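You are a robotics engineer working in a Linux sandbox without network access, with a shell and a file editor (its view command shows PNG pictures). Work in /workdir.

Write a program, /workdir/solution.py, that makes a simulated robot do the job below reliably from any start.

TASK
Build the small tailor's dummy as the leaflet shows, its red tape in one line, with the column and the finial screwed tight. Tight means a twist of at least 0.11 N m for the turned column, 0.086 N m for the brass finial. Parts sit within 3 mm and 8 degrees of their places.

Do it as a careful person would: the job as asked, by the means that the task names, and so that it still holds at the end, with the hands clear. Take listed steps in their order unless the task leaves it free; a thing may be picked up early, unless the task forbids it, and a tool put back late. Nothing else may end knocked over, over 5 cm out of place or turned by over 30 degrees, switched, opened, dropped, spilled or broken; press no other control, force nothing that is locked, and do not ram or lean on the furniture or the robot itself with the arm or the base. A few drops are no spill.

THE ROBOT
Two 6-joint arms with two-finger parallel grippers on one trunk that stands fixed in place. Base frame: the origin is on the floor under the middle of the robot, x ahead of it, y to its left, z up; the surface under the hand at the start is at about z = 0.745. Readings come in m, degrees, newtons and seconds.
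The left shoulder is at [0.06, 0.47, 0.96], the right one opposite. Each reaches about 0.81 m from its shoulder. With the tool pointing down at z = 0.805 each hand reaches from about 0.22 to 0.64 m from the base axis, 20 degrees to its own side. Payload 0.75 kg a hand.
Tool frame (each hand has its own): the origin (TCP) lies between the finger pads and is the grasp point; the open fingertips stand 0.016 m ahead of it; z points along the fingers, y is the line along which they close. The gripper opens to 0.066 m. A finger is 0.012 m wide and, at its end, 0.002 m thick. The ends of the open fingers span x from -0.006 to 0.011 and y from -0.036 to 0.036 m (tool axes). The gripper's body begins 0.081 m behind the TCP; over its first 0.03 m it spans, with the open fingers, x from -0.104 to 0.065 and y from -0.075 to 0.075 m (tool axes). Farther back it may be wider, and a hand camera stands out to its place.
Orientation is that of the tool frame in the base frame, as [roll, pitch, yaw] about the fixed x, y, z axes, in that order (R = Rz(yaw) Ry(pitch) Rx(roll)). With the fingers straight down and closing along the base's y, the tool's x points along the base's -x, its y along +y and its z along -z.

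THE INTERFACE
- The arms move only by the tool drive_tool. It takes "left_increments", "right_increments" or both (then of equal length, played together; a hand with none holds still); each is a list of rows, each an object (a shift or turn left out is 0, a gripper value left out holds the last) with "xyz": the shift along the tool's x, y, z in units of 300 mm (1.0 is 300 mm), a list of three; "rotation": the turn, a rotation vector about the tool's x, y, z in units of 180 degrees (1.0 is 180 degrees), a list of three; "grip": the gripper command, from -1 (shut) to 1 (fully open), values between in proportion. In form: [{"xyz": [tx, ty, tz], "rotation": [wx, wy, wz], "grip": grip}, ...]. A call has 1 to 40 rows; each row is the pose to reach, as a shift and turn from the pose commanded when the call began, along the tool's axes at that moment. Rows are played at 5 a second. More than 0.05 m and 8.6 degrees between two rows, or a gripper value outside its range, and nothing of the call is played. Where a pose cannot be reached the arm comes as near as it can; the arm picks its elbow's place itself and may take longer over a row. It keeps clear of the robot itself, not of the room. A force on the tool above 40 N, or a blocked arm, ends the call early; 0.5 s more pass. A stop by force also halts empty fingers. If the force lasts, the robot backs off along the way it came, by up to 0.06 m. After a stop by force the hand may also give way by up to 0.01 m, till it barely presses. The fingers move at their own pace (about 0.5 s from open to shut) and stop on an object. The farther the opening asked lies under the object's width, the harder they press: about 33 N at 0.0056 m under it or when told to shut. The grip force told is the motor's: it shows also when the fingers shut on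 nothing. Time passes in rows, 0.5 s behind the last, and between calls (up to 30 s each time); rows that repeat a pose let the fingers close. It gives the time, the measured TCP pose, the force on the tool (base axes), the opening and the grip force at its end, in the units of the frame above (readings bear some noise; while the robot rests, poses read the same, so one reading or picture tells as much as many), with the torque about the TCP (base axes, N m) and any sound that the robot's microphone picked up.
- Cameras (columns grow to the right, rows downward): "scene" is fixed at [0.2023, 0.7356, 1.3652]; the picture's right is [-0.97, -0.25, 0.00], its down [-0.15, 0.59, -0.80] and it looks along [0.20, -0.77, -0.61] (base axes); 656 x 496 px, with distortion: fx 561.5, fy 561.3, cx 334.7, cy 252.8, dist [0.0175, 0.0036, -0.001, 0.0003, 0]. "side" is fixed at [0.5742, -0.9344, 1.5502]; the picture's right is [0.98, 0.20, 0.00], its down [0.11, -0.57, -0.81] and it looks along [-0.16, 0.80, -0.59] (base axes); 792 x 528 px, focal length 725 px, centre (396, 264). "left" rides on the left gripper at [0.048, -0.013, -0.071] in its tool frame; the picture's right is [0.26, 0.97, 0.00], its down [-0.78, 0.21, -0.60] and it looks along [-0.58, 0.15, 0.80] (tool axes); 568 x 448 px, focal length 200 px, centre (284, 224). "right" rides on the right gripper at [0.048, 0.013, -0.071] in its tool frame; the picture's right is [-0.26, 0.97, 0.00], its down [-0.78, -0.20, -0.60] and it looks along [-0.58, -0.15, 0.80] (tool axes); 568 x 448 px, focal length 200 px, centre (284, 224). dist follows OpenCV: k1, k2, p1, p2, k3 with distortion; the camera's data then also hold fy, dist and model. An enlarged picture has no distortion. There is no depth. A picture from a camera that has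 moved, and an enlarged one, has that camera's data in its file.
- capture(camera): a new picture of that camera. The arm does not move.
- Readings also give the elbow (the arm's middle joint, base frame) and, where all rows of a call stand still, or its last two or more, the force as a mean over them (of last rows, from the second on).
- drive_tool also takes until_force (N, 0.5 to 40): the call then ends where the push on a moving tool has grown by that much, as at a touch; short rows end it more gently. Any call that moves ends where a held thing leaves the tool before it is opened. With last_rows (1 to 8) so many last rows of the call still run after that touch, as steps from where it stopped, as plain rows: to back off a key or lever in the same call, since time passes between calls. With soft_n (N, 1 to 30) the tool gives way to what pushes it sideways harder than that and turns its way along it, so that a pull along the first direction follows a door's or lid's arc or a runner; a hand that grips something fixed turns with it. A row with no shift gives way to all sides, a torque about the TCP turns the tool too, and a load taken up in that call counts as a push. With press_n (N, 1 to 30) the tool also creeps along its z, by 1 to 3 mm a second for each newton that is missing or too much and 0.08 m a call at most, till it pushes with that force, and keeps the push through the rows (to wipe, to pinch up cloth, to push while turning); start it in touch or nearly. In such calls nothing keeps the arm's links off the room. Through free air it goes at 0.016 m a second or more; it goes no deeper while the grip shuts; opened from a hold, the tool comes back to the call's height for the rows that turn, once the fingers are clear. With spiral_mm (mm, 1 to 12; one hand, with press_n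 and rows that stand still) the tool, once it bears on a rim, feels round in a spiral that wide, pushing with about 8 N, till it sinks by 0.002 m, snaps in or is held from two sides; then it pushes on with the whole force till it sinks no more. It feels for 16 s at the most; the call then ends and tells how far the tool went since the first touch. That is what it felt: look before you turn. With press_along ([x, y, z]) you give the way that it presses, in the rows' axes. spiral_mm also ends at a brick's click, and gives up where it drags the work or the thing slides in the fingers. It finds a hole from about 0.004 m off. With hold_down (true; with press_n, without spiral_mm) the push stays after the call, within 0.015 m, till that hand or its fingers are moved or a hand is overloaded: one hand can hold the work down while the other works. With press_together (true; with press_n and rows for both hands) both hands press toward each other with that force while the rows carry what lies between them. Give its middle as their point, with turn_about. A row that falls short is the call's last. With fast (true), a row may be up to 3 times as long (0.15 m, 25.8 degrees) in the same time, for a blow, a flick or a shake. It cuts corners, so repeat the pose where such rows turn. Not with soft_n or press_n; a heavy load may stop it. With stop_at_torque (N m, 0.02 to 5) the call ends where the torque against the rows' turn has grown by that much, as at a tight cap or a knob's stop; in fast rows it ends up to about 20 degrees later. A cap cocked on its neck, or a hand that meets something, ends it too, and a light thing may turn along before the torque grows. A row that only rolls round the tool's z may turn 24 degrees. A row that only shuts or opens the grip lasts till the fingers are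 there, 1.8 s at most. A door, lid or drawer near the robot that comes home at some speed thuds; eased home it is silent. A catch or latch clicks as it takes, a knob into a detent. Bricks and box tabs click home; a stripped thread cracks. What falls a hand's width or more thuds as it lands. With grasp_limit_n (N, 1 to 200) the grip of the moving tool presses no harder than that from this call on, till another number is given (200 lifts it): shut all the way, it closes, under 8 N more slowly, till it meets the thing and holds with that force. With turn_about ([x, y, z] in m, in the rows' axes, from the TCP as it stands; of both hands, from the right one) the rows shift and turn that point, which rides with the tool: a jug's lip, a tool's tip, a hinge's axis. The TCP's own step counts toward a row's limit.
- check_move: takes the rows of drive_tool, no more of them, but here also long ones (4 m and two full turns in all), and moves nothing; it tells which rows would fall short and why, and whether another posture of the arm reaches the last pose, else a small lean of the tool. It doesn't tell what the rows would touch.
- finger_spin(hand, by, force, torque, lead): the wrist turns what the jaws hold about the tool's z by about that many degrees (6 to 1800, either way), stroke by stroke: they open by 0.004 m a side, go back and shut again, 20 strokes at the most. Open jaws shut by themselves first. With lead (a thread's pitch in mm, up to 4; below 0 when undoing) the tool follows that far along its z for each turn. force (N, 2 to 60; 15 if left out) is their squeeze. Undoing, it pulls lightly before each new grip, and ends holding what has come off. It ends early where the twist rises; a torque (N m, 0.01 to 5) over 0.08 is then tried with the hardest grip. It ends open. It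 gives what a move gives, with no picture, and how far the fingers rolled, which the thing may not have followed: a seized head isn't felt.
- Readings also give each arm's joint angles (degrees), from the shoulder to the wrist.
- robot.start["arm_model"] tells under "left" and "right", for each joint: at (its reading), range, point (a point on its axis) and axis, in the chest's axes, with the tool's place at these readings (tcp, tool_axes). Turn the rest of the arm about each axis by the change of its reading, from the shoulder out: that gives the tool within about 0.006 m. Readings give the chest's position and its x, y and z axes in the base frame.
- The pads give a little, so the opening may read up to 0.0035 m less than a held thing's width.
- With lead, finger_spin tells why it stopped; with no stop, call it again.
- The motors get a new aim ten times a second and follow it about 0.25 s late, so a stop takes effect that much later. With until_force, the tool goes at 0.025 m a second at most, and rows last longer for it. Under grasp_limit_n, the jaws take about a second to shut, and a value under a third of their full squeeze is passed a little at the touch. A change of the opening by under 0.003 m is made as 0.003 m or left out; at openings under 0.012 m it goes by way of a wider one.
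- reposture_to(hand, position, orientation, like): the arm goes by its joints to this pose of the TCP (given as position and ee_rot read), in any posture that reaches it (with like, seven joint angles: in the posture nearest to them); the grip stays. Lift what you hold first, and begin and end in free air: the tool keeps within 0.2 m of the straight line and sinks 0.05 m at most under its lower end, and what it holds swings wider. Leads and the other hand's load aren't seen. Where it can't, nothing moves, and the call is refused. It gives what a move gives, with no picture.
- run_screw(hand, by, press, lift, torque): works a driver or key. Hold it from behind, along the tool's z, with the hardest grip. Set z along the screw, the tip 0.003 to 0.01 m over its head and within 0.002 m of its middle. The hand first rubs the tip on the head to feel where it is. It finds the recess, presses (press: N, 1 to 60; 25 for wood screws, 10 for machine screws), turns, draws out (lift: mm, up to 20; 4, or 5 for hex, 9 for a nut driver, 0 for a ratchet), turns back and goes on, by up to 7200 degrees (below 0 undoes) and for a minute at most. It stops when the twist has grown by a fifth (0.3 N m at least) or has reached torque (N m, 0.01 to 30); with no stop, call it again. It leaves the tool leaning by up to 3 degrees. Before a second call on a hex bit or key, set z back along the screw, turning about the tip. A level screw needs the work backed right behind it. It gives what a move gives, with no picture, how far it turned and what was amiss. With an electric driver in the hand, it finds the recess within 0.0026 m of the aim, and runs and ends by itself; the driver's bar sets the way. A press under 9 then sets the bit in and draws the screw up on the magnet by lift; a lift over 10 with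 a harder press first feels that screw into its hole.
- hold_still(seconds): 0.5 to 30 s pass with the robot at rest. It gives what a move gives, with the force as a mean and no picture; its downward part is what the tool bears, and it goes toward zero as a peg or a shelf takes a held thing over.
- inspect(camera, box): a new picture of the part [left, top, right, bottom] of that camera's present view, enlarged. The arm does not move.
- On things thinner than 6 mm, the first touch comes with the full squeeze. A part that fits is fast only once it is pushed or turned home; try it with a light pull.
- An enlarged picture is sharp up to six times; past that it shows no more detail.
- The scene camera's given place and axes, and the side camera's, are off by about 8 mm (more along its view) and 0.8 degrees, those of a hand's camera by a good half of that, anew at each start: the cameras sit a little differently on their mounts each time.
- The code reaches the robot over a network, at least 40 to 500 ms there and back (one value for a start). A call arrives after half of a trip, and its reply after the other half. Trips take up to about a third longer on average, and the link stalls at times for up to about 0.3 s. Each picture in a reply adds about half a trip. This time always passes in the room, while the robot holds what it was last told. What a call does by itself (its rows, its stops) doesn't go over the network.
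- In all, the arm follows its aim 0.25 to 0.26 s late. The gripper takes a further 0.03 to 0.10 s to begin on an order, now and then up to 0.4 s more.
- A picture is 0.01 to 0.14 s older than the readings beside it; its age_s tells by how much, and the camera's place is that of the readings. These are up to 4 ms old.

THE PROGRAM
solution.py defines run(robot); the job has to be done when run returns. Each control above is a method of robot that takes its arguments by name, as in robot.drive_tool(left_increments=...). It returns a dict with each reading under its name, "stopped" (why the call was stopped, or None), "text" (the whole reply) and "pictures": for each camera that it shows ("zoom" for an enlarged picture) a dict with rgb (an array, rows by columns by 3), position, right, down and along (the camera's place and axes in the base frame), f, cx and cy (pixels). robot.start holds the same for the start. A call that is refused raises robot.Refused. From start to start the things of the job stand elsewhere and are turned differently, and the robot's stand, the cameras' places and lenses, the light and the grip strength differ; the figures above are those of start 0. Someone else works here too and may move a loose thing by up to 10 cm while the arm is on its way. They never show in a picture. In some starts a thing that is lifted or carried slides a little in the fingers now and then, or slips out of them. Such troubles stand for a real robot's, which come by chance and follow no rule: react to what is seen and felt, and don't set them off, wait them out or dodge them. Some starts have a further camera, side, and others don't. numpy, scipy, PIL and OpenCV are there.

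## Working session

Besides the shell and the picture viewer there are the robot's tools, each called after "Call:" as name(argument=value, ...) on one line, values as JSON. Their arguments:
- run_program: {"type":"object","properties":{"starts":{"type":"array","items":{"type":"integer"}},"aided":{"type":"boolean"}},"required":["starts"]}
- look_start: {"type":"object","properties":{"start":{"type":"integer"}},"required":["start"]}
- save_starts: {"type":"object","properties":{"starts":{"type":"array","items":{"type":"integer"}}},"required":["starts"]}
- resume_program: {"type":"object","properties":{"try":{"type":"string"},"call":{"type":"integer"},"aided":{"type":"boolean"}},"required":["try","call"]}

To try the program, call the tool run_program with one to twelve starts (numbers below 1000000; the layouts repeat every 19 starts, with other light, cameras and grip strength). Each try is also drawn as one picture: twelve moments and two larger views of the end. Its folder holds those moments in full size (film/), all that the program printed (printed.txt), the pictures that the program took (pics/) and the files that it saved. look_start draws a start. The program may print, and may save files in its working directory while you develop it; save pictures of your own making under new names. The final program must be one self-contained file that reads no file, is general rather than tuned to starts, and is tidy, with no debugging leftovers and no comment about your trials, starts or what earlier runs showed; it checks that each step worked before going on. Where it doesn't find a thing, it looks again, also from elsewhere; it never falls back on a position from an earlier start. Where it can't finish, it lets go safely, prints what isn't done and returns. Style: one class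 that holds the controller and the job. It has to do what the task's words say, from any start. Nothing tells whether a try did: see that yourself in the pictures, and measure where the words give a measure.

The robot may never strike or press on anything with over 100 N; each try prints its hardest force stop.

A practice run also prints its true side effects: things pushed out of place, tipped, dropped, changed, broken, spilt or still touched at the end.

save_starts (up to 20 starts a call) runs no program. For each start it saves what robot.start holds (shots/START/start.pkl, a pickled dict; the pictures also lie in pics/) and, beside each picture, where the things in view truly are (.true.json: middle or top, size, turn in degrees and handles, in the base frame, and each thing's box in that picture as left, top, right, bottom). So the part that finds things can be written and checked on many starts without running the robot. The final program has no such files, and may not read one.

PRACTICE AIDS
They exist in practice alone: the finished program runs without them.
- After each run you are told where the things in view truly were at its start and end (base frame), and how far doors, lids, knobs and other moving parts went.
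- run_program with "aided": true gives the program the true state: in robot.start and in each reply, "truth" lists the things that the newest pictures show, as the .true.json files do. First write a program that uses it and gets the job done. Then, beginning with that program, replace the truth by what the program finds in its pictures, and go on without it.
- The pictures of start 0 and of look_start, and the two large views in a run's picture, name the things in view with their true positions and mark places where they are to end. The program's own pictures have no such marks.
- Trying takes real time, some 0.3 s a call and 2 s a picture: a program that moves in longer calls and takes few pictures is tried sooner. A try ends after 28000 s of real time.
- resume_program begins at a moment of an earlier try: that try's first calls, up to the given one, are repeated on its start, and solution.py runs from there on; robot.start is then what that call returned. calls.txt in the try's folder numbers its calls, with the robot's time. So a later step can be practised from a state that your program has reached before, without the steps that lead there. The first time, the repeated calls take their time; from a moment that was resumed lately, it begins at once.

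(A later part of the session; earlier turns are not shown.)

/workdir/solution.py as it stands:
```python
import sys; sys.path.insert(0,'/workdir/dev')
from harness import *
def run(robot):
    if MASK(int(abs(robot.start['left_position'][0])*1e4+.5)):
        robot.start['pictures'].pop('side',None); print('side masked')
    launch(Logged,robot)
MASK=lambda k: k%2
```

```bash
cd /workdir && cp dev/main.py solution.py && python -c "import solution; print('ok')" && sed -n 520,1100p solution.py
```

```text
ok
        if upright(pose) or (apply(pose, pads)[:, 2].min() > TABLE_Z + 3 * MM
                             and not contains(name, pads).any()):
            yield SimpleNamespace(tool=tool, width=width, tilt=tilt,
                                  opening=min(width + 2 * spare, FULL_GAP))


def swung(axes, tool, angle):
    """A held part's axes after a turn about the jaws' line that leaves the tool the steeper."""
    turns = axes @ Rotation.from_rotvec(np.outer([angle, -angle], tool[:3, 1])).as_matrix()
    return min(turns, key=lambda turn: turn[2] @ tool[:3, 2])


# --------------------------------------------------------------------- pictures

# Per material: the colour under the light that shows the cloth in its own, and
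# the spread of redness, blueness and brightness.
COLOURS = np.array([
    (92, 108, 90, 0.04, 0.035, 0.36), (215, 172, 105, 0.06, 0.09, 0.25),
    (175, 168, 142, 0.035, 0.06, 0.45), (130, 22, 20, 0.35, 0.25, 0.4),
    (165, 135, 42, 0.07, 0.22, 0.5), (68, 42, 28, 0.14, 0.1, 0.45),
    (175, 175, 170, 0.04, 0.05, 0.45), (30, 29, 28, 0.045, 0.065, 0.55),
    (25, 90, 35, 0.25, 0.25, 0.4), (28, 45, 130, 0.2, 0.3, 0.4)], np.float32)


def colour_features(rgb):
    red, green, blue = np.moveaxis(np.log(np.maximum(rgb, 0) + 12), -1, 0)
    return np.stack([red - green, blue - green, green], -1)


def material_odds(rgb):
    """For every pixel the probability of each material, with glare and shade allowed for."""
    means, spreads = colour_features(COLOURS[:, :3]), COLOURS[:, 3:]
    offsets = (colour_features(rgb)[..., None, :] - means) / spreads
    density = (1 + np.sum(offsets ** 2, -1) / 6) ** -4.5 / spreads.prod(1)
    odds = density / (density.sum(-1, keepdims=True) + 0.05)
    odds[..., BRASS] += odds[..., WOOD]
    odds[..., WOOD] += odds[..., BROWN] * (rgb[..., 1] > 50)
    odds[..., WOOD] += odds[..., LINEN] * (rgb[..., 1] > 165)
    odds[..., LINEN] += odds[..., STEEL] / 2
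    return odds


def odds_against(odds):
    """The probability that each material is not there; what may be glare counts both ways."""
    against = 1 - odds
    against[..., LINEN] += odds[..., STEEL] / 2
    against[..., WOOD] = np.maximum(against[..., WOOD], odds[..., LINEN])
    return against


def picture_pose(picture):
    axes = np.column_stack([picture['right'], picture['down'], picture['along']])
    return frame(Rotation.from_matrix(axes).as_matrix(), picture['position'])


def picture_lens(picture):
    return np.array([picture['f'], picture['cx'] - 0.5, picture['cy'] - 0.5])


def project(lens, points):
    return points[..., :2] / np.maximum(points[..., 2:], 1e-3) * lens[0] + lens[1:]


def on_plane(lens, camera, pixels, height):
    """Where the rays of pixels meet a level plane; far off if they never do."""
    flat = (np.asarray(pixels) - lens[1:]) / lens[0]
    rays = np.concatenate([flat, np.ones_like(flat[..., :1])], -1) @ camera[:3, :3].T
    return camera[:3, 3] + rays * (height - camera[2, 3]) / np.minimum(rays[..., 2:], -1e-3)


def white_balance(picture):
    """Gains that give the table's cloth its own colour."""
    rows, columns = np.mgrid[2:picture['rgb'].shape[0]:4, 2:picture['rgb'].shape[1]:4]
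    x, y, _ = on_plane(picture_lens(picture), picture_pose(picture),
                       np.stack([columns, rows], -1), TABLE_Z).transpose(2, 0, 1)
    on_table = (x > 0.28) & (x < 0.58) & (y > -0.35) & (y < 0.6)
    colours = picture['rgb'][rows, columns][on_table].astype(np.float32)
    colours = colours[(colours[:, 1] > 55) & (colours[:, 1] < 165)]
    if len(colours) <= 50:
        return np.ones(3, np.float32)
    return COLOURS[CLOTH, :3] / np.median(colours, 0)


def edge_pixels(view, pose, outline):
    """The pixels of an outline and the normals there that point to the inner side."""
    points = apply(pose, outline[:, :3])
    pixels = project(view.lens, points)
    along, inward = (project(view.lens, points + ways @ pose[:3, :3].T * 1e-4) - pixels
                     for ways in (outline[:, 3:6], outline[:, 6:9]))
    normals = unit(along[:, ::-1] * [-1, 1])
    return pixels, normals * np.sign(np.sum(normals * inward, 1, keepdims=True))


def in_picture(view, pixels, margin=1):
    return np.all((pixels > margin) & (pixels < np.array(view.image.shape[1::-1]) - 1 - margin), -1)


def slide_outline(view, pose, outline, reach):
    """Turns a pose about the camera, by up to so many pixels, to where its outline fits best."""
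    odds = material_odds(cv2.resize(view.image, None, fx=1 / 3, fy=1 / 3,
                                    interpolation=cv2.INTER_AREA))
    outline = outline[outline[:, 10] == UNLIKE]
    pixels, normals = edge_pixels(view, pose, outline)
    steps = int(reach / 3) + 1
    pad = ((2 * steps + 3,) * 2,) * 2
    maps = {material: [np.pad(chart[..., material], pad) for chart in (odds, odds_against(odds))]
            for material in set(outline[:, 9].astype(int))}
    score = np.zeros((2 * steps + 1,) * 2, np.float32)
    nearness = np.exp(-np.linspace(-0.6, 0.6, len(score)) ** 2)
    usable = in_picture(view, pixels, -3 * steps)
    for pixel, normal, material in zip(pixels[usable], normals[usable], outline[usable, 9]):
        sides = np.round((pixel + [4 * normal, -4 * normal] - 1) / 3).astype(int) + steps + 3
        inner, outer = (chart[v:v + len(score), u:u + len(score)]
                        for chart, (u, v) in zip(maps[int(material)], sides))
        score += inner * outer
    score = cv2.GaussianBlur(score, (0, 0), 0.8) * np.outer(nearness, nearness)
    best = np.unravel_index(np.argmax(score), score.shape)
    centre = apply(pose, outline[:, :3].mean(0))
    moved = centre + np.append((np.array(best[::-1]) - steps) * 3 * centre[2] / view.lens[0], 0)
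    return from_vector([0, 0, 0, *np.cross(unit(centre), unit(moved))]) @ pose


def find_edges(view, outline, pixels, normals, reach):
    """Looks along each normal for a step between the right materials.

    Gives where each step is, whether it was found, and whether something black lies beside it.
    """
    steps = np.arange(-reach - 5, reach + 6, dtype=np.float32)
    lines = (pixels[:, None] + normals[:, None] * steps[:, None]).astype(np.float32)
    colours = cv2.remap(view.image, lines[..., 0], lines[..., 1], cv2.INTER_LINEAR)
    odds, index, visible = material_odds(colours), np.arange(len(outline)), in_picture(view, lines)
    inner, unlike = (chart[index, :, outline[:, 9].astype(int)]
                     for chart in (odds, odds_against(odds)))
    outer = np.select([outline[:, 10:] == UNLIKE, outline[:, 10:] == ANYTHING], [unlike, 1],
                      odds[index, :, outline[:, 10].astype(int)])
    slope = np.pad(np.linalg.norm(colours[:, 2:] - colours[:, :-2], axis=-1), ((0, 0), (1, 1)))

    def at(values, *offsets):
        return np.max([values[:, 5 + offset:len(steps) - 5 + offset] for offset in offsets], 0)

    score = at(inner, 2, 3, 5) * at(outer, -2, -3, -5)
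    score *= np.clip(at(slope, 0) / 15, 0, 1) * (at(visible, 3) & at(visible, -3))
    score *= at(slope, 0) >= at(slope, -2, -1, 1, 2)
    best = np.argmax(score * np.exp(-(steps[5:-5] / reach) ** 2), 1)
    before, peak, after = (slope[index, best + k] for k in (4, 5, 6))
    fraction = np.clip((before - after) / (2 * (before - 2 * peak + after) - 1e-9), -0.5, 0.5)
    covered = (odds[index, best + 2, BLACK] > 0.5) & (outline[:, 10] == UNLIKE)
    edges = pixels + normals * (steps[best + 5] + fraction)[:, None]
    return edges, score[index, best] > 0.4, covered


def fit_outline(view, outline_at, expected, covariance, reach):
    """Fits a pose in the camera's frame to the picture, or gives None.

    The result holds the pose, the curvature and slope of the picture's cost there,
    and how many edge points, and what share of them, were found where they belong.
    """
    pose, prior = expected, np.linalg.inv(covariance)
    outline = outline_at(pose)
    if np.sum(outline[:, 10] == UNLIKE) < 8:
        return None
    if reach > 12:
        pose = slide_outline(view, pose, outline, reach)
    for span in (14, 8, 5, 3, 3) if reach > 7 else (7, 4, 3):
        outline = outline_at(pose)
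        if len(outline) < 8:
            return None
        pixels, normals = edge_pixels(view, pose, outline)
        targets, found, covered = find_edges(view, outline, pixels, normals, span)
        found &= ~covered | (span <= 5)
        if found.sum() < 8:
            return None
        for scale in np.maximum(span / np.array([2.5, 4, 5.5, 7]), 0.6):
            points = apply(pose, outline[:, :3])
            misses = np.sum(normals * (project(view.lens, points) - targets), 1)
            slopes = np.column_stack([normals, -np.sum(normals * points[:, :2], 1) / points[:, 2]])
            slopes = slopes * (view.lens[0] / points[:, 2:]) @ pose[:3, :3]
            jacobian = np.hstack([slopes, np.cross(outline[:, :3], slopes)])
            weighted = jacobian.T * found / (1 + (misses / scale) ** 2) ** 2 / (2 * scale) ** 2
            curvature, slope = weighted @ jacobian, weighted @ misses
            step = -np.linalg.solve(curvature + prior, slope + prior @ between(expected, pose))
            pose = pose @ from_vector(step)
    good = found & (abs(misses) < 1.5)
    due = good | in_picture(view, pixels) & (outline[:, 9] != STEEL)
    return SimpleNamespace(pose=pose, curvature=curvature, slope=slope + curvature @ step,
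                           count=good.sum(), share=good.sum() / max(due.sum(), 1))


def odds_at(view, pixels, materials):
    """The probabilities of materials at some pixels; none outside the picture."""
    if view.odds is None:
        view.odds = material_odds(view.image)
    last = np.array(view.image.shape[1::-1]) - 1
    u, v = np.moveaxis(np.clip(pixels + 0.5, 0, last).astype(int), -1, 0)
    return view.odds[v, u, materials] * in_picture(view, pixels, 0)


def ground_odds(view, pixels, places):
    """How much some pixels round each place look like the cloth or, if it is raised, the foot."""
    raised = places[:, 2:] > 0
    return (odds_at(view, pixels, CLOTH) + odds_at(view, pixels, BLACK) * raised).mean(1)


def likeness(view, camera, name, pose, shifts):
    """For each shift of a pose, how much the picture looks like the part there, on bare ground."""
    points, normals, materials = skin(name, extent(name) / 5)
    points = apply(inverse(camera), apply(pose, points) + shifts[:, None])
    pixels = project(view.lens, points)
    front = -np.sum(unit(points) * (normals @ pose[:3, :3].T @ camera[:3, :3]), -1)
    front *= front > 0.25
    inside = np.sum(front * odds_at(view, pixels, materials), 1) / (front.sum(1) + 1e-9)
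    ways = circle(16)[:, :2]
    rim = np.take_along_axis(pixels, np.argmax(pixels @ ways.T, 1)[..., None], 1)
    rim += ways * (2 + 0.15 * extent(name) * view.lens[0] / np.maximum(points[:, :1, 2:], 0.02))
    return inside * np.sqrt(ground_odds(view, rim, shifts))


def sightings(view, camera, name, angles, places, hidden):
    """The likeliest places of a part, the best first, each as some poses to be looked at closely.

    These are the best turn at every angle, or many for parts that look much alike when turned.
    """
    many = {'finial': slice(0, 24, 2), 'disc': slice(12), 'collar': slice(12)}.get(name)
    groups, found = [resting_poses(name, angle) for angle in angles], []
    centres = apply(groups[0][0], middle(name)) + places
    inner, outer = (project(view.lens, apply(inverse(camera), centres[:, None] + ring))
                    for ring in (0.35 * extent(name) * circle(5), 1.4 * extent(name) * circle(8)))
    alike = sum(odds_at(view, inner, kind) for kind in set(SHAPES[name].materials)).mean(1) > 0.35
    alike &= ground_odds(view, outer, places) > 0.15
    places = places[alike][~hidden(apply(inverse(camera), centres[alike]))]
    if len(places) == 0:
        return found
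    scores = [np.array([likeness(view, camera, name, pose, places) for pose in poses])
              for poses in groups]
    best = np.vstack(scores).max(0)
    while len(found) < 5 and best.max() > 0.25:
        near = np.linalg.norm(places - places[np.argmax(best)], axis=1) < extent(name)
        found.append([])
        for poses, score in zip(groups, [score * near for score in scores]):
            turns = range(len(poses))[many] if many else [np.argmax(score.max(1))]
            found[-1] += [shift(*places[np.argmax(score[turn])]) @ poses[turn] for turn in turns]
        best[near] = 0
    return found


def leaflet_votes(view, camera, stands):
    """For some places and turns of the leaflet, how well paper and cloth lie where they should."""
    edge = np.linspace(-0.2, 0.2, 9)
    paper = [(0.004, y, 0.008) for y in edge]
    paper += [(z / 2, y, z) for y in (-0.2, 0.2) for z in (0.03, 0.06)]
    cloth = [(-0.008, y, 0) for y in edge]
    cloth += [(x, y, 0) for y in (-0.22, 0.22) for x in (-0.005, 0.005)]
    points = np.array(paper + cloth) @ stands[:, :3, :3].transpose(0, 2, 1) + stands[:, None, :3, 3]
    pixels = project(view.lens, apply(inverse(camera), points))
    white = odds_at(view, pixels, STEEL) / 2 + odds_at(view, pixels, LINEN)
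    return (white - odds_at(view, pixels, CLOTH)) @ np.repeat([1, -1], [len(paper), len(cloth)])


def tape_votes(view, name, pose, turns, hidden):
    """For turns of a part about its axis, how much red rather than linen lies where its tape is."""
    part = SHAPES[name]
    low, high = part.rings[1, 0], part.top
    heights = low + (high - low) * np.linspace(0.1, 0.9, 9)
    band = np.searchsorted(part.rings[:, 0], heights) - 1
    level = (heights - part.rings[band, 0]) / np.diff(part.rings[:, 0])[band]
    across = np.linspace(-0.1, 0.1, 5) if part.tenon is None else np.linspace(-0.2, 0.2, 15)
    angle = turns[:, None, None] + across - math.pi / 2
    grid = np.broadcast_arrays(band[:, None], level[:, None], angle)
    points = apply(pose, surface(part.rings, *grid)[0])
    pixels = project(view.lens, points)
    seen = (facing(part.rings, *grid, inverse(pose)[:3, 3]) > 0.25).all(-1)
    seen &= ~hidden(points[:, :, len(across) // 2].reshape(-1, 3)).reshape(seen.shape)
    red, linen = odds_at(view, pixels, RED), odds_at(view, pixels, LINEN)
    return np.sum(seen * (np.minimum(red.sum(-1) / 3, 1) - linen.min(-1)), 1)
# -------------------------------------------------------------------- the robot

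BACK_OFF, LIFT = 0.055, 0.03
# How far a part that cannot be grasped is pushed, and how far apart the fingers are for that.
NUDGE, NUDGE_GAP = 0.06, 0.012
TILTS = (0, 15, -15, 30, -30, 42, -42, 54, -54)
FLEX = spread(0.5, 0.1)
# How much of a part's outline has to be found for it to count as seen.
SHARE = 0.55
TABLE = np.mgrid[0.16:0.8:0.005, -0.53:0.86:0.005, 0:1].reshape(3, -1).T
# Where the hands' cameras are pointed in turn to see the whole table.
SURVEY = [('left', 0.42, 0.18), ('left', 0.55, 0.42), ('left', 0.3, 0.55),
          ('right', 0.36, 0.08), ('right', 0.55, -0.05), ('right', 0.36, -0.3)]
# Where else they are pointed when a part is missing.
< truncated 80 characters >t', 0.62, 0.68),
             ('right', 0.6, -0.35), ('right', 0.24, -0.12)]
# How far tightening the finial turns the neck on its tenon.
NECK_PLAY = 3.5 * DEG
# How far the wrist rolls to either side in screwing.
STROKE = 145 * DEG
BUILDER, HELPER = 'left', 'right'


class Trouble(Exception):
    """A step did not work."""


class DummyBuilder:
    """Knows where everything is, moves the arms and does the job."""

    def __init__(self, robot):
        self.robot, self.reply = robot, robot.start
        pictures = robot.start['pictures']
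        self.fixed_cameras = [camera for camera in ('scene', 'side') if camera in pictures]
        self.lens = {camera: picture_lens(p) for camera, p in pictures.items()}
        self.size = {camera: np.array(p['rgb'].shape[1::-1]) for camera, p in pictures.items()}
        self.gains = {camera: white_balance(p) for camera, p in pictures.items()}
        self.cloud = {name: skin(name, 5 * MM)[0] for name in SHAPES}
        self.leaflet = np.mgrid[0.55:0.56, -0.2:0.56:0.01, TABLE_Z:1.02:0.01].reshape(3, -1).T
        self.tape, self.built, self.site, self.taken_from = {}, [], None, None
        self.surveyed, self.last_seen, self.setbacks = False, {}, 0
        self.random = np.random.default_rng(0)

        # Every frame hangs on a parent and has six error states; an arm has nine more.
        frames = [*SIDE, *(camera + ' camera' for camera in pictures), *SHAPES]
        self.slot = {name: np.arange(6 * i, 6 * i + 6) for i, name in enumerate(frames)}
        for i, hand in enumerate(SIDE):
            self.slot[hand + ' arm'] = 6 * len(frames) + np.arange(9 * i, 9 * i + 9)
        self.state = np.zeros(6 * len(frames) + 18)
        self.covariance = np.zeros((len(self.state),) * 2)
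        self.parent, self.offset = {}, {}
        self.joints, self.command, self.extra_lag = {}, {}, {}
        for hand in SIDE:
            self.attach(hand, None, self.tool_reading(hand), FLEX)
            self.loosen(hand + ' arm', np.append(np.array([1.2, 0.6, 0.6, 2.5, 2.5, 2.5]) * DEG,
                                                 [4.5 * MM] * 3))
            self.attach(hand + ' camera', hand,
                        inverse(self.offset[hand]) @ picture_pose(pictures[hand]),
                        spread((4, 4, 7), 0.45))
            self.joints[hand] = solve_arm(hand, self.offset[hand])
            self.command[hand] = None
            self.extra_lag[hand] = np.zeros((2, 6))
        for camera in self.fixed_cameras:
            self.attach(camera + ' camera', None, picture_pose(pictures[camera]),
                        spread((7, 7, 12), 0.7))

    # ---- the filter

    def attach(self, name, parent, offset, deviations):
        """Starts a frame's estimate afresh, at an offset from its parent."""
        slot = self.slot[name]
        self.parent[name], self.offset[name] = parent, offset
        self.state[slot] = self.covariance[slot] = self.covariance[:, slot] = 0
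        self.loosen(name, deviations)

    def hand_over(self, name, parent, deviations):
        self.attach(name, parent, inverse(self.pose(parent)) @ self.pose(name), deviations)

    def loosen(self, name, deviations):
        self.covariance[self.slot[name], self.slot[name]] += deviations ** 2

    def redefine(self, name, change):
        """Moves a frame within its body and keeps what is known about it."""
        slot, axes = self.slot[name], np.kron(np.eye(2), change[:3, :3].T)
        self.offset[name] = self.offset[name] @ from_vector(self.state[slot]) @ change
        self.state[slot] = 0
        self.covariance[slot] = axes @ self.covariance[slot]
        self.covariance[:, slot] = self.covariance[:, slot] @ axes.T

    def forget(self, name):
        """Gives up a part's place, and those of the parts that were built on it."""
        lost = self.built[self.built.index(name):] if name in self.built else []
        self.built = [part for part in self.built if part not in lost]
        self.last_seen[name] = self.pose(name)[:2, 3]
        for part in [part for part in self.parts() if {name, *lost} & set(self.chain(part))]:
            del self.parent[part]

    def chain(self, name):
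        return [] if name is None else [name, *self.chain(self.parent[name])]

    def parts(self):
        return [name for name in SHAPES if name in self.parent]

    def pose(self, name, state=None):
        """The best estimate of a frame in the base frame."""
        if name is None:
            return np.eye(4)
        state = self.state if state is None else state
        pose = self.offset[name] @ from_vector(state[self.slot[name]])
        if name not in SIDE:
            return self.pose(self.parent[name], state) @ pose
        errors, joints = state[self.slot[name + ' arm']], self.joints[name]
        return (shift(*errors[6:]) @ forward(name, joints + errors[:6])
                @ inverse(forward(name, joints)) @ pose)

    def relative(self, observer, name, state=None):
        """A frame's pose from another frame, and how it changes with the states."""
        state = self.state if state is None else state
        frames = set(self.chain(observer)) ^ set(self.chain(name))
        frames |= {hand + ' arm' for hand in frames & set(SIDE)}
        pose = inverse(self.pose(observer, state)) @ self.pose(name, state)
        jacobian = np.zeros((6, len(state)))
        for index in itertools.chain(*(self.slot[key] for key in frames)):
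            nudged = state.copy()
            nudged[index] += 1e-4
            change = inverse(self.pose(observer, nudged) @ pose) @ self.pose(name, nudged)
            jacobian[:, index] = np.append(change[:3, 3], change[[2, 0, 1], [1, 2, 0]]) * 1e4
        return pose, jacobian

    def doubt(self, observer, name):
        """The standard deviations of a frame's pose as seen from another."""
        jacobian = self.relative(observer, name)[1]
        return np.sqrt(np.diag(jacobian @ self.covariance @ jacobian.T))

    def fuse(self, observer, name, fit, floor):
        """Takes in a fitted outline, trusting it no further than the floor's covariance."""
        limit = np.linalg.inv(floor)
        damping = limit @ np.linalg.inv(fit.curvature + limit)
        curvature, slope = damping @ fit.curvature, damping @ fit.slope
        change = np.zeros_like(self.state)
        for _ in range(2):
            pose, jacobian = self.relative(observer, name, self.state + change)
            cross = self.covariance @ jacobian.T
            gain = cross @ np.linalg.inv(np.eye(6) + curvature @ jacobian @ cross)
            change = -gain @ (curvature @ (between(fit.pose, pose) - jacobian @ change) + slope)
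        self.state += change
        self.covariance -= gain @ curvature @ cross.T
        self.covariance = (self.covariance + self.covariance.T) / 2

    def tool_reading(self, hand):
        turn = Rotation.from_euler('xyz', self.reply[hand + '_ee_rot'], degrees=True)
        return frame(turn.as_matrix(), self.reply[hand + '_position'])

    def tool_moved(self, hand, reading):
        """Takes a new reading of a tool; what was known of the arm's flex fades with the way."""
        way, slot = between(self.offset[hand], reading), self.slot[hand]
        kept = math.exp(-np.linalg.norm(way[:3]) / 0.25 - np.linalg.norm(way[3:]) / 0.8)
        self.state[slot] *= kept
        self.covariance[slot] *= kept
        self.covariance[:, slot] *= kept
        self.loosen(hand, FLEX * math.sqrt(1 - kept ** 2))
        self.offset[hand], self.joints[hand] = reading, solve_arm(hand, reading)

    def call(self, control, **arguments):
        """Uses a control that moves or waits, and takes in its readings."""
        try:
            self.reply = getattr(self.robot, control)(**arguments)
        except self.robot.Refused as refusal:
            raise Trouble(f'{control} was refused: {refusal}') from refusal
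        for hand in SIDE:
            self.tool_moved(hand, self.tool_reading(hand))
        return self.reply

    def gap(self, hand):
        return self.reply[hand + '_finger_gap']

    def touches(self, hand):
        """Whether a tool meets more force than the joints' friction accounts for."""
        return np.linalg.norm(self.reply[hand + '_ft_force']) > 12

    # ---- looking

    def view(self, camera, box=None):
        """A new picture, whole or of a box, with its colours evened out."""
        box = (0, 0, *self.size[camera]) if box is None else box
        picture = self.robot.inspect(camera=camera, box=[int(v) for v in box])['pictures']['zoom']
        eye = camera + ' camera'
        if camera in SIDE:
            self.tool_moved(camera, picture_pose(picture) @ inverse(self.offset[eye]))
        image = cv2.GaussianBlur(picture['rgb'].astype(np.float32), (0, 0), 0.7)
        return SimpleNamespace(camera=camera, eye=eye, image=image * self.gains[camera],
                               lens=picture_lens(picture), odds=None)

    def close_up(self, camera, points, margin):
        """An enlarged picture of points with a margin round them, or None if out of sight."""
        local, size = apply(inverse(self.pose(camera + ' camera')), points), self.size[camera]
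        pixels = project(self.lens[camera], local)
        seen = (local[:, 2] > 0.02) & np.all((pixels > 0) & (pixels < size), 1)
        if seen.mean() < 0.4:
            return None
        low, high = pixels[seen].min(0), pixels[seen].max(0)
        scale = self.lens[camera][0] / local[seen, 2].mean()
        room = (high - low) * 1.5 + 2 * margin * scale
        span = size * min(max(*room / size, 1 / 6, scale * MM / 6), 1)
        corner = np.clip((low + high - span) / 2, 0, size - span)
        return self.view(camera, (*corner, *(corner + span)))

    def hider(self, eye, name=None):
        """A test of which points, in a camera's frame, the robot or other parts hide."""
        camera = self.pose(eye)
        others = {other: inverse(self.pose(other)) @ camera
                  for other in self.parts() if other != name}
        arms = [self.true_arm(hand, self.joints[hand], self.gap(hand)) for hand in SIDE]

        def hidden(points):
            mask = behind_deck(apply(camera, points), camera[:3, 3])
            for _, centres, radii in arms:
                mask |= behind_balls(apply(camera, points), camera[:3, 3], centres, 0.8 * radii)
            for other, pose in others.items():
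                mask |= hidden_by(other, apply(pose, points), pose[:3, 3])
            return mask
        return hidden

    def in_sight(self, camera, name):
        """The share of a part that a camera should see."""
        eye = camera + ' camera'
        points = apply(inverse(self.pose(eye)) @ self.pose(name), self.cloud[name][::3])
        pixels = project(self.lens[camera], points)
        shown = np.all((pixels > 0) & (pixels < self.size[camera]), 1)
        return np.mean(shown & ~self.hider(eye, name)(points))

    def outline_function(self, view, name):
        """Gives for a pose in the camera's frame the edges that should be in sight."""
        if name in SIDE:
            return lambda pose: finger_outline(self.gap(name))
        hidden = self.hider(view.eye, name)
        alike = {other: inverse(self.pose(other)) @ self.pose(view.eye) for other in self.parts()
                 if other != name and SHAPES[name].taped and SHAPES[other].taped}

        def outline_at(pose):
            eye = inverse(pose)[:3, 3]
            outline = part_outline(name, eye, max(7 * np.linalg.norm(eye) / view.lens[0], MM))
            points = apply(pose, outline[:, :3])
            unseen = hidden(points) | (outline[:, 9] == RED) & (not self.tape_known(name))
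            for other, camera in alike.items():
                local = apply(camera, points)
                in_front = hidden_by(other, local, 2 * local - camera[:3, 3])
                unseen |= contains(other, local, -1.5 * MM) | in_front & (outline[:, 10] == UNLIKE)
            return outline[~unseen]
        return outline_at

    def fit(self, view, name, within=None):
        """Fits a part, or a hand's fingers, near where it is expected; None if it isn't there."""
        expected, jacobian = self.relative(view.eye, name)
        centre = np.zeros(3) if name in SIDE else middle(name)
        ray = apply(expected, centre)
        distance, along = np.linalg.norm(ray), unit(ray) @ expected[:3, :3]
        pivot = np.eye(6)
        pivot[:3, 3:] = np.cross(centre, np.eye(3)).T
        floor = np.diag(spread(0.12 + 0.25 * distance / view.lens[0] / MM, 0.8) ** 2)
        floor[:3, :3] += np.outer(along, along) * (0.015 * distance) ** 2
        floor = pivot @ floor @ pivot.T
        covariance = jacobian @ self.covariance @ jacobian.T
        across = np.eye(3) - np.outer(along, along)
        sideways = math.sqrt(np.linalg.eigvalsh(across @ covariance[:3, :3] @ across)[-1])
        reach = min((within or 3.5 * sideways) * view.lens[0] / ray[2] + 2, 150)
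        depths = (0, -0.005, 0.005, -0.01, 0.01, -0.015, 0.015) if name in SIDE else (0,)
        outline_at = self.outline_function(view, name)
        fits = [fit_outline(view, outline_at, shift(z=depth) @ expected, covariance + floor, reach)
                for depth in depths]
        fit = max(filter(None, fits), key=lambda fit: fit.count, default=None)
        if fit is not None:
            miss = between(expected, fit.pose)
            fit.surprise, fit.floor = miss @ np.linalg.solve(covariance + floor, miss), floor
        return fit

    def measure(self, view, name, within=None, count=22, share=SHARE):
        fit = self.fit(view, name, within)
        if fit is None or fit.count < count or fit.share < share or fit.surprise > 30:
            return False
        self.fuse(view.eye, name, fit, fit.floor)
        if name in self.tape:
            self.read_tape(view, name, fit.pose)
        return True

    def tape_known(self, name):
        if name not in self.tape:
            return True
        votes = self.tape[name]
        aside = abs(wrap(np.linspace(0, 2 * math.pi, len(votes), endpoint=False))) > 20 * DEG
        return votes[0] > votes[aside].max() + 3

    def read_tape(self, view, name, pose):
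        """Adds what a picture shows of a part's tape, and turns its frame to agree."""
        known, votes = self.tape_known(name), self.tape[name]
        turns = np.linspace(0, 2 * math.pi, len(votes), endpoint=False)
        votes += tape_votes(view, name, pose, turns, self.hider(view.eye, name))
        nearness = np.exp(-(wrap(turns - turns[:, None]) / 0.15) ** 2)
        best = np.argmax(nearness @ votes)
        if votes[best] < votes[0] + 0.5 or known and nearness[0, best] > 0.01:
            return
        centre = shift(y=SHAPES[name].rings[1:-1, 3].mean())
        self.redefine(name, centre @ frame(rot_z(turns[best])) @ inverse(centre))
        self.loosen(name, spread((0.5, 1, 0), (0, 0, 4)))
        self.tape[name] = np.roll(votes, -best)

    def look(self, name, cameras, share=SHARE):
```

```bash
cd /workdir && sed -n 1100,1640p solution.py
```

```text
    def look(self, name, cameras, share=SHARE):
        """Measures a part with each of these cameras; gives those that saw it."""
        saw = []
        for camera in [camera for camera in cameras if self.in_sight(camera, name) > 0.15]:
            margin = 3 * self.doubt(camera + ' camera', name)[:3].max() + 3 * MM
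            view = self.close_up(camera, apply(self.pose(name), self.cloud[name]), margin)
            if view is not None and self.measure(view, name, share=share):
                saw.append(camera)
        return saw

    def gauge_camera(self, hand):
        """Looks at a hand's fingers as long as it is unclear where its camera sits."""
        if self.doubt(hand + ' camera', hand)[:3].max() > 0.9 * MM:
            size = self.size[hand]
            self.measure(self.view(hand, (*size / 4, *size * 3 / 4)), hand, share=0.75)

    # ---- moving

    def joints_for(self, hand, tool):
        """The joint readings at which the tool truly has this pose."""
        errors = self.state[self.slot[hand + ' arm']]
        flex = from_vector(self.state[self.slot[hand]])
        return solve_arm(hand, shift(*-errors[6:]) @ tool @ inverse(flex)) - errors[:6]

    def true_arm(self, hand, joints, gap):
        errors = self.state[self.slot[hand + ' arm']]
        tool, centres, radii = arm_spheres(hand, joints + errors[:6], gap)
        return shift(*errors[6:]) @ tool, centres + errors[6:], radii

    def lag(self, hand, joints, direction):
        back, forth = self.extra_lag[hand]
        return (joint_lag(hand, joints, direction)
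                + (back * (1 - direction) + forth * (1 + direction)) / 2)

    def reposture(self, hand, joints):
        """Goes to a posture close by, by the joints; that also makes the command known again."""
        joints = joints - self.lag(hand, joints, 0)
        command = forward(hand, joints)
        angles = Rotation.from_matrix(command[:3, :3]).as_euler('xyz', degrees=True)
        try:
            self.call('reposture_to', hand=hand, position=command[:3, 3].tolist(),
                      orientation=angles.tolist(), like=np.insert(joints / DEG, 2, 0).tolist())
            self.command[hand] = command
        except Trouble:
            if self.command[hand] is None:
                raise

    def play(self, hand, commands, **options):
        """Drives through commanded poses; gives the reason if that was stopped."""
        way = between(self.command[hand], commands[0])
        count = math.ceil(max(np.linalg.norm(way[:3]) / 0.035, np.linalg.norm(way[3:]) / 0.145))
        lead_in = [self.command[hand] @ from_vector(way * i / count) for i in range(1, count)]
        commands = lead_in + commands
        while commands:
            rows = []
            for command in commands[:40]:
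                way = between(self.command[hand], command) / np.repeat([0.3, math.pi], 3)
                if np.linalg.norm(way[:3]) > 1 or np.linalg.norm(way[3:]) > 0.9:
                    break
                rows.append({'xyz': way[:3].tolist(), 'rotation': way[3:].tolist()})
            reply = self.call('drive_tool', **{hand + '_increments': rows}, **options)
            stopped = reply['stopped'] or ('out of reach' in reply['text'] and 'out of reach')
            self.command[hand], commands = commands[len(rows) - 1], commands[len(rows):]
            if stopped:
                joints = self.joints[hand]
                self.command[hand] = forward(hand, joints - self.lag(hand, joints, 0))
                return stopped
        return None

    def follow(self, hand, path, speed, **options):
        """Moves along joint values, smoothly and with sag and friction allowed for."""
        start = self.joints[hand]
        path = np.array([start, *path])
        path = np.concatenate([np.linspace(a, b, 8, endpoint=False) for a, b in zip(path, path[1:])]
                              + [path[-1:]])
        tools = [forward(hand, joints) for joints in path]
        ways = np.array([between(a, b) for a, b in zip(tools, tools[1:])])
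        shifts, turns = np.linalg.norm(ways.reshape(-1, 2, 3), axis=2).T
        times = np.cumsum([0, *np.maximum(shifts / speed, turns / min(5 * speed, 0.55))])
        count = math.ceil(times[-1] * 5) + 2
        pace = np.minimum(np.minimum(np.arange(count), np.arange(count)[::-1]) + 1, 3)
        moments = np.cumsum(pace) / pace.sum() * times[-1]
        commands, anchor, direction = [], start.copy(), np.zeros(6)
        for joints in np.column_stack([np.interp(moments, times, column) for column in path.T]):
            moving = abs(joints - anchor) > 0.04 * DEG
            direction[moving], anchor[moving] = np.sign(joints - anchor)[moving], joints[moving]
            commands.append(forward(hand, joints - self.lag(hand, joints, direction)))
        stopped = self.play(hand, commands, **options)
        return stopped, direction

    def move_joints(self, hand, path, speed):
        """Follows a path through free air and learns from where the joints come to rest."""
        stopped, direction = self.follow(hand, path, speed)
        if stopped:
            raise Trouble(f'the {hand} arm was stopped: {stopped}')
        miss = np.clip(self.joints[hand] - path[-1], -DEG, DEG) * (not self.touches(hand))
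        for j in np.nonzero(direction)[0]:
            self.extra_lag[hand][int(direction[j] > 0), j] += 0.6 * miss[j]

    def straight_path(self, hand, tool):
        start = self.pose(hand)
        way = between(start, tool)
        count = math.ceil(np.linalg.norm(way[:3]) / 0.015 + np.linalg.norm(way[3:]) / 0.1 + 0.01)
        path = [self.joints_for(hand, start @ from_vector(way * (i + 1) / count))
                for i in range(count)]
        if abs(np.diff([self.joints[hand], *path], axis=0)).max() > 1.5:
            raise Trouble(f'the {hand} wrist would have to flip over')
        return path

    def move(self, hand, tool, speed=0.06):
        self.move_joints(hand, self.straight_path(hand, tool), speed)

    def creep(self, hand, *tools, speed=0.012):
        """Moves through poses that something may keep the tool from reaching."""
        path = self.straight_path(hand, tools[0])
        path += [self.joints_for(hand, tool) for tool in tools[1:]]
        stopped, _ = self.follow(hand, path, speed)
        if stopped:
            raise Trouble(f'the {hand} arm was stopped: {stopped}')

    def settle(self, hand, tool, tolerance=0.7 * MM):
        """Brings the tool to a pose that is close by, as exactly as it goes without pushing."""
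        for _ in range(6):
            if np.linalg.norm((self.pose(hand) - tool)[:3, 3] * [1, 1, 0.7]) < tolerance:
                return
            self.move(hand, tool, 0.03)
            if self.touches(hand):
                self.creep(hand, self.pose(hand))
                return

    def grip(self, hand, gap, force=200):
        rows = [{'grip': float(np.clip(2 * gap / FULL_GAP - 1, -1, 1))}] * 3
        self.call('drive_tool', **{hand + '_increments': rows}, grasp_limit_n=force)

    # ---- keeping clear

    def carrier(self, name):
        """The hand that a part moves with, if any."""
        root = self.chain(name)[-1]
        return root if root in SIDE else None

    def surroundings(self, hand, ignore=(), extra=()):
        """What a hand has to keep clear of, and the points of what it carries."""
        clouds, load = [self.leaflet, *extra], [np.zeros((0, 3))]
        for name in self.parts():
            points = apply(self.pose(name), self.cloud[name])
            if name in ignore:
                continue
            if self.carrier(name) == hand:
                load.append(apply(inverse(self.pose(hand)), points[::4]))
            else:
                clouds.append(points)
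        other = OTHER[hand]
        return SimpleNamespace(tree=cKDTree(np.vstack(clouds)), load=np.vstack(load),
                               other=self.true_arm(other, self.joints[other], self.gap(other))[1:])

    def clearance(self, hand, joints, gap, around, other_arm=True):
        """The least distance of an arm and its load from the things around."""
        tool, centres, radii = self.true_arm(hand, joints, gap)
        body = radii > 0.02
        least = (centres[body, 2] - radii[body]).min() - TABLE_Z
        least = min(least, (robot_distance(hand, centres) - radii)[:-ARM_BALLS].min())
        centres = np.vstack([centres, apply(tool, around.load)])
        radii = np.append(radii, np.zeros(len(around.load)))
        room = around.tree.query(centres, distance_upper_bound=0.1)[0] - radii
        least = min(least, (room - 0.006 * (radii > 0.02)).min())
        if other_arm:
            apart = np.linalg.norm(centres[:, None] - around.other[0], axis=2)
            least = min(least, (apart - radii[:, None] - around.other[1]).min() - 0.015)
        return least

    def raised(self, hand, joints, height, radius):
        """The posture lifted to a height, and drawn in to a radius or as far as reach demands."""
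        tool = forward(hand, joints)
        tool[2, 3] = max(tool[2, 3], height)
        outward = unit(np.append(tool[:2, 3] - SHOULDER[hand][:2], 0))
        tool[:3, 3] -= outward * max(outward @ (tool[:3, 3] - SHOULDER[hand]) - radius, 0)
        for _ in range(30):
            raised = solve_arm(hand, tool)
            if abs(raised - joints)[3] > math.pi / 2:
                raised[3:] = joints[3:]
            if in_range(raised):
                return raised
            tool[:3, 3] -= outward * 0.01
        return None

    def route(self, hand, goal):
        """A low but clear path to a posture, or None."""
        around, gap, start = self.surroundings(hand), self.gap(hand), self.joints[hand]
        ends = [self.clearance(hand, joints, gap, around) for joints in (start, goal)]
        floor = min(forward(hand, joints)[2, 3] for joints in (start, goal)) - 5 * MM

        def clear(a, b):
            count = int(abs(b - a)[:5].max() / 0.04 + abs(b - a)[5] / 0.2) + 2
            for joints in np.linspace(a, b, count):
                need = min(margin, *(end - 2 * MM + 0.03 * abs(joints - posture).max()
                                   for end, posture in zip(ends, (start, goal))))
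                if (self.clearance(hand, joints, gap, around) < need
                        or forward(hand, joints)[2, 3] < floor):
                    return False
            return True

        heights = np.roll(np.arange(0.81, 1.21, 0.03), 0 if len(around.load) else -2)
        for margin, radius, height in itertools.product((0.02, 0.008), (1, 0.36, 0.26), heights):
            path = [self.raised(hand, joints, height, radius) for joints in (start, goal)] + [goal]
            if all(joints is not None for joints in path) and all(map(clear, [start, *path], path)):
                return path
        return None

    def travel(self, hand, goal):
        """Goes to a posture by a clear path."""
        if not in_range(goal):
            raise Trouble(f'the {hand} arm cannot reach where it should')
        start = self.joints[hand].copy()
        if abs(start[4]) < WRIST_BEND / 2:
            start[3:] = goal[3], math.copysign(WRIST_BEND, goal[4]), start[5] + start[3] - goal[3]
        self.reposture(hand, start)
        path = self.route(hand, goal)
        if path is None:
            raise Trouble(f'no clear way for the {hand} arm')
        self.move_joints(hand, path, 0.14)

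    def go(self, hand, tool):
        self.travel(hand, self.joints_for(hand, tool))

    def park(self, hand):
        goal = solve_arm(hand, frame(DOWN, SHOULDER[hand] + [0.27, 0.02 * SIDE[hand], 0.02]))
        if abs(goal - self.joints[hand]).max() > 0.1:
            self.travel(hand, goal)

    def watch(self, hand, points, distance=0.22, slope=36 * DEG, way=None):
        """Points a hand's camera at some points, if possible along a heading; tells if it could."""
        points, around = np.array(points), self.surroundings(hand)
        target = points.mean(0)
        turns = np.linspace(-1.6, 1.6, 9) if way is None else np.linspace(-0.8, 0.8, 5)
        way = heading(target - SHOULDER[hand]) if way is None else way
        options = itertools.product(turns, (0, 0.25, 0.5), (0, 0.25, -0.2, -0.4), (0.15, 0.55, 0.9))
        options = sorted(options, key=lambda option: np.abs(option) @ [1, 1.5, 2, 0.6])
        for turn, farther, steeper, aside in options:
            sight = rot_z(way + turn) @ rot_y(slope + steeper)
            eye = target - sight[:, 0] * distance * (1 + farther)
            axes = sight @ rot_y(-math.pi / 2) @ DOWN @ rot_x(0.14 * SIDE[hand]) @ rot_y(aside)
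            tool = frame(axes, eye - axes @ self.offset[hand + ' camera'][:3, 3])
            joints = self.joints_for(hand, tool)
            if (in_range(joints) and apply(tool, [0, 0, -WRIST_TO_TCP])[0] > 0
                    and not behind_balls(points, eye, *around.other).any()
                    and self.clearance(hand, joints, FULL_GAP, around) > 0.03
                    and self.route(hand, joints) is not None):
                self.travel(hand, joints)
                self.grip(hand, FULL_GAP)
                return True
        return False

    # ---- finding the parts

    def missing(self):
        return [name for name in SHAPES if name not in self.parent]

    def loose_parts(self):
        return [name for name in self.parts() if name not in self.built and not self.carrier(name)]

    def open_ground(self):
        """The places where a missing part may be; one that has fallen may lie on the foot."""
        places = TABLE.copy()
        for name in [name for name in self.parts() if self.parent[name] is None]:
            centre, radius = apply(self.pose(name), middle(name)), SHAPES[name].rings[:, 2].max()
            apart = np.linalg.norm(places[:, :2] - centre[:2], axis=1)
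            if name == 'foot' and self.surveyed:
                places[:, 2] = np.interp(apart, [0.017, radius, radius + 0.01], [0.022, 0.01, 0])
                radius = 0.02
            places = places[apart > radius + 5 * MM]
        return places

    def find(self, view, name, angles):
        """Searches a whole picture for a part, on the ground or on the dummy."""
        candidates = []
        if self.built and name == ORDER[len(self.built)]:
            candidates = [[self.seat(name)], [self.seat(name) @ shift(z=self.headroom(name))]]
        candidates += sightings(view, self.pose(view.eye), name, angles,
                                self.open_ground(), self.hider(view.eye))
        for poses in candidates:
            points = np.vstack([apply(pose, self.cloud[name]) for pose in poses])
            close = self.close_up(view.camera, points, 8 * MM)
            if close is not None and self.recognise(close, name, poses):
                self.look(name, [camera for camera in self.fixed_cameras if camera != view.camera])
                return

    def recognise(self, view, name, poses):
        """Takes a part into the filter if a close look shows it near one of some poses."""
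        def match(pose):
            raised = pose[2, 3] > laid(name, pose[:3, :3])[2, 3] + 3 * MM
            self.attach(name, None, pose, spread(4, 8) if raised else on_table(pose, 25, 8))
            fit = self.fit(view, name, 6 * MM) if self.in_sight(view.camera, name) > 0.7 else None
            return 0 if fit is None else fit.count * fit.share

        oval = SHAPES[name].tenon is not None
        if SHAPES[name].taped:
            self.tape[name] = np.zeros(2 if oval else 72)
        if oval:
            poses = poses + [pose @ frame(rot_z(math.pi)) for pose in poses]
        if match(max(poses, key=match)) and self.measure(view, name, 6 * MM, count=28, share=0.65):
            return True
        del self.parent[name]
        return False

    def search(self, cameras):
        """Looks for the missing parts; at first the column lies and the others stand."""
        for camera in cameras:
            view = self.view(camera) if self.missing() else None
            for name in sorted(self.missing(), key=extent, reverse=True):
                usual = FALLEN[name] if name == 'column' else [0]
                self.find(view, name, [0, *FALLEN[name]] if self.surveyed else usual)

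    def survey(self):
        """Gauges the hands and their cameras, and finds the parts and the leaflet."""
        stands = np.array([frame(rot_z(turn), (x, y, TABLE_Z)) for x, y, turn in itertools.product(
            np.arange(0.5, 0.72, 0.005), np.arange(-0.1, 0.45, 0.01), np.arange(-0.3, 0.31, 0.04))])
        votes = np.zeros(len(stands))
        for hand in SIDE:
            self.reposture(hand, self.joints[hand])
            for gap in (0.02, FULL_GAP):
                self.grip(hand, gap)
                self.gauge_camera(hand)
        self.search(self.fixed_cameras)
        for hand, x, y in SURVEY:
            self.park(OTHER[hand])
            self.watch(hand, [(x, y, TABLE_Z)], 0.32, 60 * DEG)
            self.gauge_camera(hand)
            apart = {name: math.dist(self.pose(name)[:2, 3], (x, y)) for name in self.parts()}
            for name in sorted(apart, key=apart.get)[:4]:
                self.look(name, [hand])
            self.search([hand, *self.fixed_cameras])
            for camera in (hand, 'scene'):
                view = self.view(camera)
                votes += leaflet_votes(view, self.pose(view.eye), stands)
        self.leaflet, self.surveyed = apply(stands[np.argmax(votes)], BOARD), True

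    def keep_track(self):
        """Checks that the loose parts are where they were, and finds those that are not."""
        view, in_place = self.view('scene'), np.zeros((1, 3))
        for name in self.loose_parts():
            if (self.in_sight('scene', name) > 0.9
                    and likeness(view, self.pose(view.eye), name, self.pose(name), in_place) < 0.2
                    and not self.look(name, self.fixed_cameras)):
                self.forget(name)
        self.search([*self.fixed_cameras, *SIDE])

    def hunt(self, name):
        """Looks for a missing part where it last was, on the dummy, and all over the table."""
        stops = []
        if name in self.last_seen:
            stops += [(hand, (*self.last_seen[name], TABLE_Z)) for hand in SIDE]
        if self.built and name == ORDER[len(self.built)]:
            stops += [(hand, apply(self.seat(name), middle(name))) for hand in SIDE]
        stops += [(hand, (x, y, TABLE_Z)) for hand, x, y in SURVEY + OUTSKIRTS]
        for (distance, slope), (hand, point) in itertools.product([(0.3, 60), (0.24, 42)], stops):
            if name in self.parts():
                return
            self.park(OTHER[hand])
            way = heading(point - SHOULDER[hand]) + self.random.uniform(-0.8, 0.8)
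            if self.watch(hand, [point], distance, slope * DEG, way):
                self.search([hand, *self.fixed_cameras])
        if name in self.missing():
            raise Trouble(f'the {name} is nowhere to be seen')

    def look_for_tape(self, name):
        """Looks at a part from more sides until it is clear where its tape is."""
        start = heading(self.pose(name)[:, 1])
        turns = (0, 2.1, -2.1, 1, -1, math.pi) if SHAPES[name].tenon is None else (0, math.pi)
        for turn, hand in itertools.product(turns, SIDE):
            if self.tape_known(name):
                return
            self.park(OTHER[hand])
            if self.watch(hand, [apply(self.pose(name), middle(name))], 0.2, way=start + turn):
                self.look(name, [hand, *self.fixed_cameras])

    # ---- planning

    def whim(self, count=None):
        """Noise for the planner's ratings, so that what has gone wrong is tried another way."""
        return self.random.normal(0, 0.15 * min(self.setbacks, 4), count)

    def daring(self):
        """By how much the planner's margins shrink once several attempts have come to nothing."""
        return np.clip(self.setbacks - 2, 0, 5) * MM

    def ease(self, hand, tool, gap, around):
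        """How well a hand can go straight in to a pose: None if not at all, else up to 1."""
        postures = []
        for pose in (tool, tool @ shift(z=-BACK_OFF), shift(z=LIFT) @ tool):
            postures.append(self.joints_for(hand, pose))
            if not in_range(postures[-1]):
                return None
        postures = np.array(postures)
        room = min(self.clearance(hand, joints, gap, around, other_arm=False)
                   for joints in postures)
        slack = np.minimum(postures - JOINT_RANGE[0], JOINT_RANGE[1] - postures).min()
        bend = abs(postures[:, 4]).min() - WRIST_BEND
        if (room < 3 * MM - self.daring() or min(slack, bend) < 0.03
                or np.ptp(postures, axis=0).max() > 0.6):
            return None
        return min(room / 0.02, slack / 0.25, bend / 0.2, 1) - 0.08 * abs(postures[0, [3, 5]]).sum()

    def good_grasps(self, name, around, hands=SIDE, tilts=TILTS):
        """The grasps of a part that these hands can make, the best first."""
        pose, good = self.pose(name), []
        for hand in hands:
            for grasp in grasps(name, pose, tilts, FINGER_ROOM - self.daring()):
                ease = self.ease(hand, pose @ grasp.tool, grasp.opening, around)
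                if ease is not None:
                    crosswise = grasp.width > (HOLDS[name][2] if upright(pose) else 20) * MM + MM
                    grasp.hand = hand
                    grasp.rating = ease - abs(grasp.tilt) / 50 - 0.3 * crosswise + self.whim()
                    good.append(grasp)
        return sorted(good, key=lambda grasp: -grasp.rating)

    def seat(self, name):
        """Where a part belongs; the dummy faces the robot, one shoulder toward the helping arm."""
        if name == 'foot':
            return frame(position=[*self.site, TABLE_Z])
        base, height = SEATS[name]
        below = self.pose(base) if base in self.built else self.seat(base)
        yaw = heading(below[:, 0] if SHAPES[base].taped else SHOULDER[HELPER] - below[:3, 3])
        return frame(rot_z(yaw), apply(below, [0, 0, height * MM]))

    def in_its_turn(self, name):
        """The surroundings as they will be when a part's turn has come."""
        before = ORDER[:ORDER.index(name)]
        dummy = [apply(self.seat(part), self.cloud[part]) for part in before]
        return self.surroundings(BUILDER, ignore=[*before, name], extra=dummy)

    @staticmethod
    def set_downs(hand, tool, pose, place):
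        """A held part's pose on the table, moved to a place and turned in ways that suit a hand."""
        pose = shift(z=place[2] - TABLE_Z) @ pose
        axes = (pose @ tool)[:3, :3]
        pointing = axes[:, 2] if axes[2, 2] > -0.98 else -axes[:, 0]
        ahead = pointing if pose[2, 2] > 0.7 else -pose[:, 2]
        outward = heading(place - SHOULDER[hand]) - heading(ahead)
        return [frame(rot_z(outward + turn), [*place[:2], 0]) @ pose
                for turn in (0, 0.45, -0.45, 0.9, -0.9, 1.5, -1.5, 2.2, -2.2)]

    def plan_fit(self, name):
        """A grasp with which a hand can take a part to its seat, and its turn there; or None."""
        if not upright(self.pose(name)) or not self.tape_known(name):
            return None
        around, seat, plans = self.in_its_turn(name), self.seat(name), []
        choice = ([BUILDER], [0]) if name in THREADS else (SIDE, TILTS[:-2])
        for grasp in self.good_grasps(name, around, *choice):
            if plans and grasp.rating < max(plan[0] for plan in plans) - 1:
                break
            turns = self.set_downs(grasp.hand, grasp.tool, shift(z=TABLE_Z), seat[:3, 3])
            for pose in [seat] if SHAPES[name].taped else turns:
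                ease = self.ease(grasp.hand, pose @ grasp.tool, grasp.opening, around)
                if ease is not None:
                    stroke = self.joints_for(grasp.hand, pose @ grasp.tool)[5] * (name in THREADS)
                    plans.append((grasp.rating + ease + 0.25 * stroke, grasp, inverse(seat) @ pose))
        return max(plans, key=lambda plan: plan[0])[1:] if plans else None

    def lane_distance(self, points, site):
        """How far points are from the foot on its way to a site."""
        start = self.pose('foot')[:2, 3]
        lane = np.linspace(start, site, 30)
        return cKDTree(lane).query(points[:, :2])[0] - SHAPES['foot'].radius

    def in_the_lane(self, site):
        return [name for name in self.loose_parts() if name != 'foot' and self.lane_distance(
            apply(self.pose(name), self.cloud[name][::3]), site).min() < 0.012]

    def free_spots(self, name, radius):
        """Places on the table with room for a part, the roomiest and handiest first."""
        spots = np.mgrid[0.27:0.54:0.02, -0.3:0.61:0.02, TABLE_Z:1].reshape(3, -1).T
        around = self.surroundings(BUILDER, ignore=[name]).tree.data
        room = cKDTree(around[around[:, 2] < TABLE_Z + 0.11, :2]).query(spots[:, :2])[0]
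        room = np.minimum(room, self.lane_distance(spots, self.site)) - radius
        reach = np.linalg.norm((spots - SHOULDER[BUILDER])[:, :2], axis=1)
        cost = (np.maximum(abs(reach - 0.41) - 0.09, 0) + 2 * np.maximum(0.04 - room, 0)
                + 0.15 * np.linalg.norm(spots - self.pose(name)[:3, 3], axis=1)
                + 0.03 * self.whim(len(spots)))
        chosen = []
        for i in np.argsort(cost):
            if (room[i] > 0.016 and reach[i] > 0.27
                    and all(math.dist(spots[i], spot) > 0.025 for spot in chosen)):
                chosen.append(spots[i])
        return chosen

    def is_easy(self, hand, pose, grasp, around):
        return (self.ease(hand, pose @ grasp.tool, grasp.opening, around) or 0) > 0.1

    def plan_relay(self, name):
        """A grasp and a place that make a part handy, or are a step toward that; or None."""
        def standing(tool):
            return laid(name, np.eye(3))

        def tipped(tool):
            return laid(name, swung(np.eye(3), tool, safe_lean(name)))

        def on_its_side(tool):
            if upside_down(pose):
                return laid(name, swung(pose[:3, :3], tool, 90 * DEG))
            hinge = unit(np.cross(pose[:3, 2], [0, 0, 1])) * (lean(pose) - 90 * DEG)
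            return laid(name, Rotation.from_rotvec(hinge).as_matrix() @ pose[:3, :3])

        def as_it_is(tool):
            return laid(name, pose[:3, :3])

        def handy(spot):
            return any(self.is_easy(BUILDER, shift(*spot), grasp, later)
                       for grasp in grasps(name, shift(*spot), [0]))

        def nearer(spot):
            builder = SHOULDER[BUILDER][:2]
            return math.dist(spot[:2], builder) < math.dist(pose[:2, 3], builder) - 0.05

        def can_be_stood_up(place):
            return any(self.is_easy(hand, place, grasp, around)
                       for grasp in raisers for hand in SIDE)

        def any_will_do(_):
            return True

        pose, options = self.pose(name), {}
        around, later = self.surroundings(BUILDER, ignore=[name]), self.in_its_turn(name)
        for grasp in self.good_grasps(name, around):
            options.setdefault((grasp.hand, *np.round(grasp.tool[2, :3], 1)), grasp)
        raisers = [grasp for grasp in grasps(name, pose, TILTS)
                   if grasp.tool[2, 2] < -0.15 and clears_table(tipped(grasp.tool) @ grasp.tool)]
        aims = [(standing, spot_test, any_will_do) for spot_test in (handy, nearer, any_will_do)]
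        if lean(pose) > 112 * DEG:
            aims = [(on_its_side, any_will_do, any_will_do), (as_it_is, nearer, any_will_do)]
        elif not upright(pose):
            aims += [(tipped, any_will_do, any_will_do), (as_it_is, any_will_do, can_be_stood_up),
                     (as_it_is, nearer, any_will_do)]
        for attitude, spot_test, place_test in aims:
            holds = [grasp for grasp in options.values()
                     if clears_table(attitude(grasp.tool) @ grasp.tool)]
            radius = SHAPES[name].radius if attitude is standing else extent(name)
            for spot in filter(spot_test, self.free_spots(name, radius) if holds else []):
                for grasp in holds:
                    for place in self.set_downs(grasp.hand, grasp.tool, attitude(grasp.tool), spot):
                        if self.is_easy(grasp.hand, place, grasp, around) and place_test(place):
```

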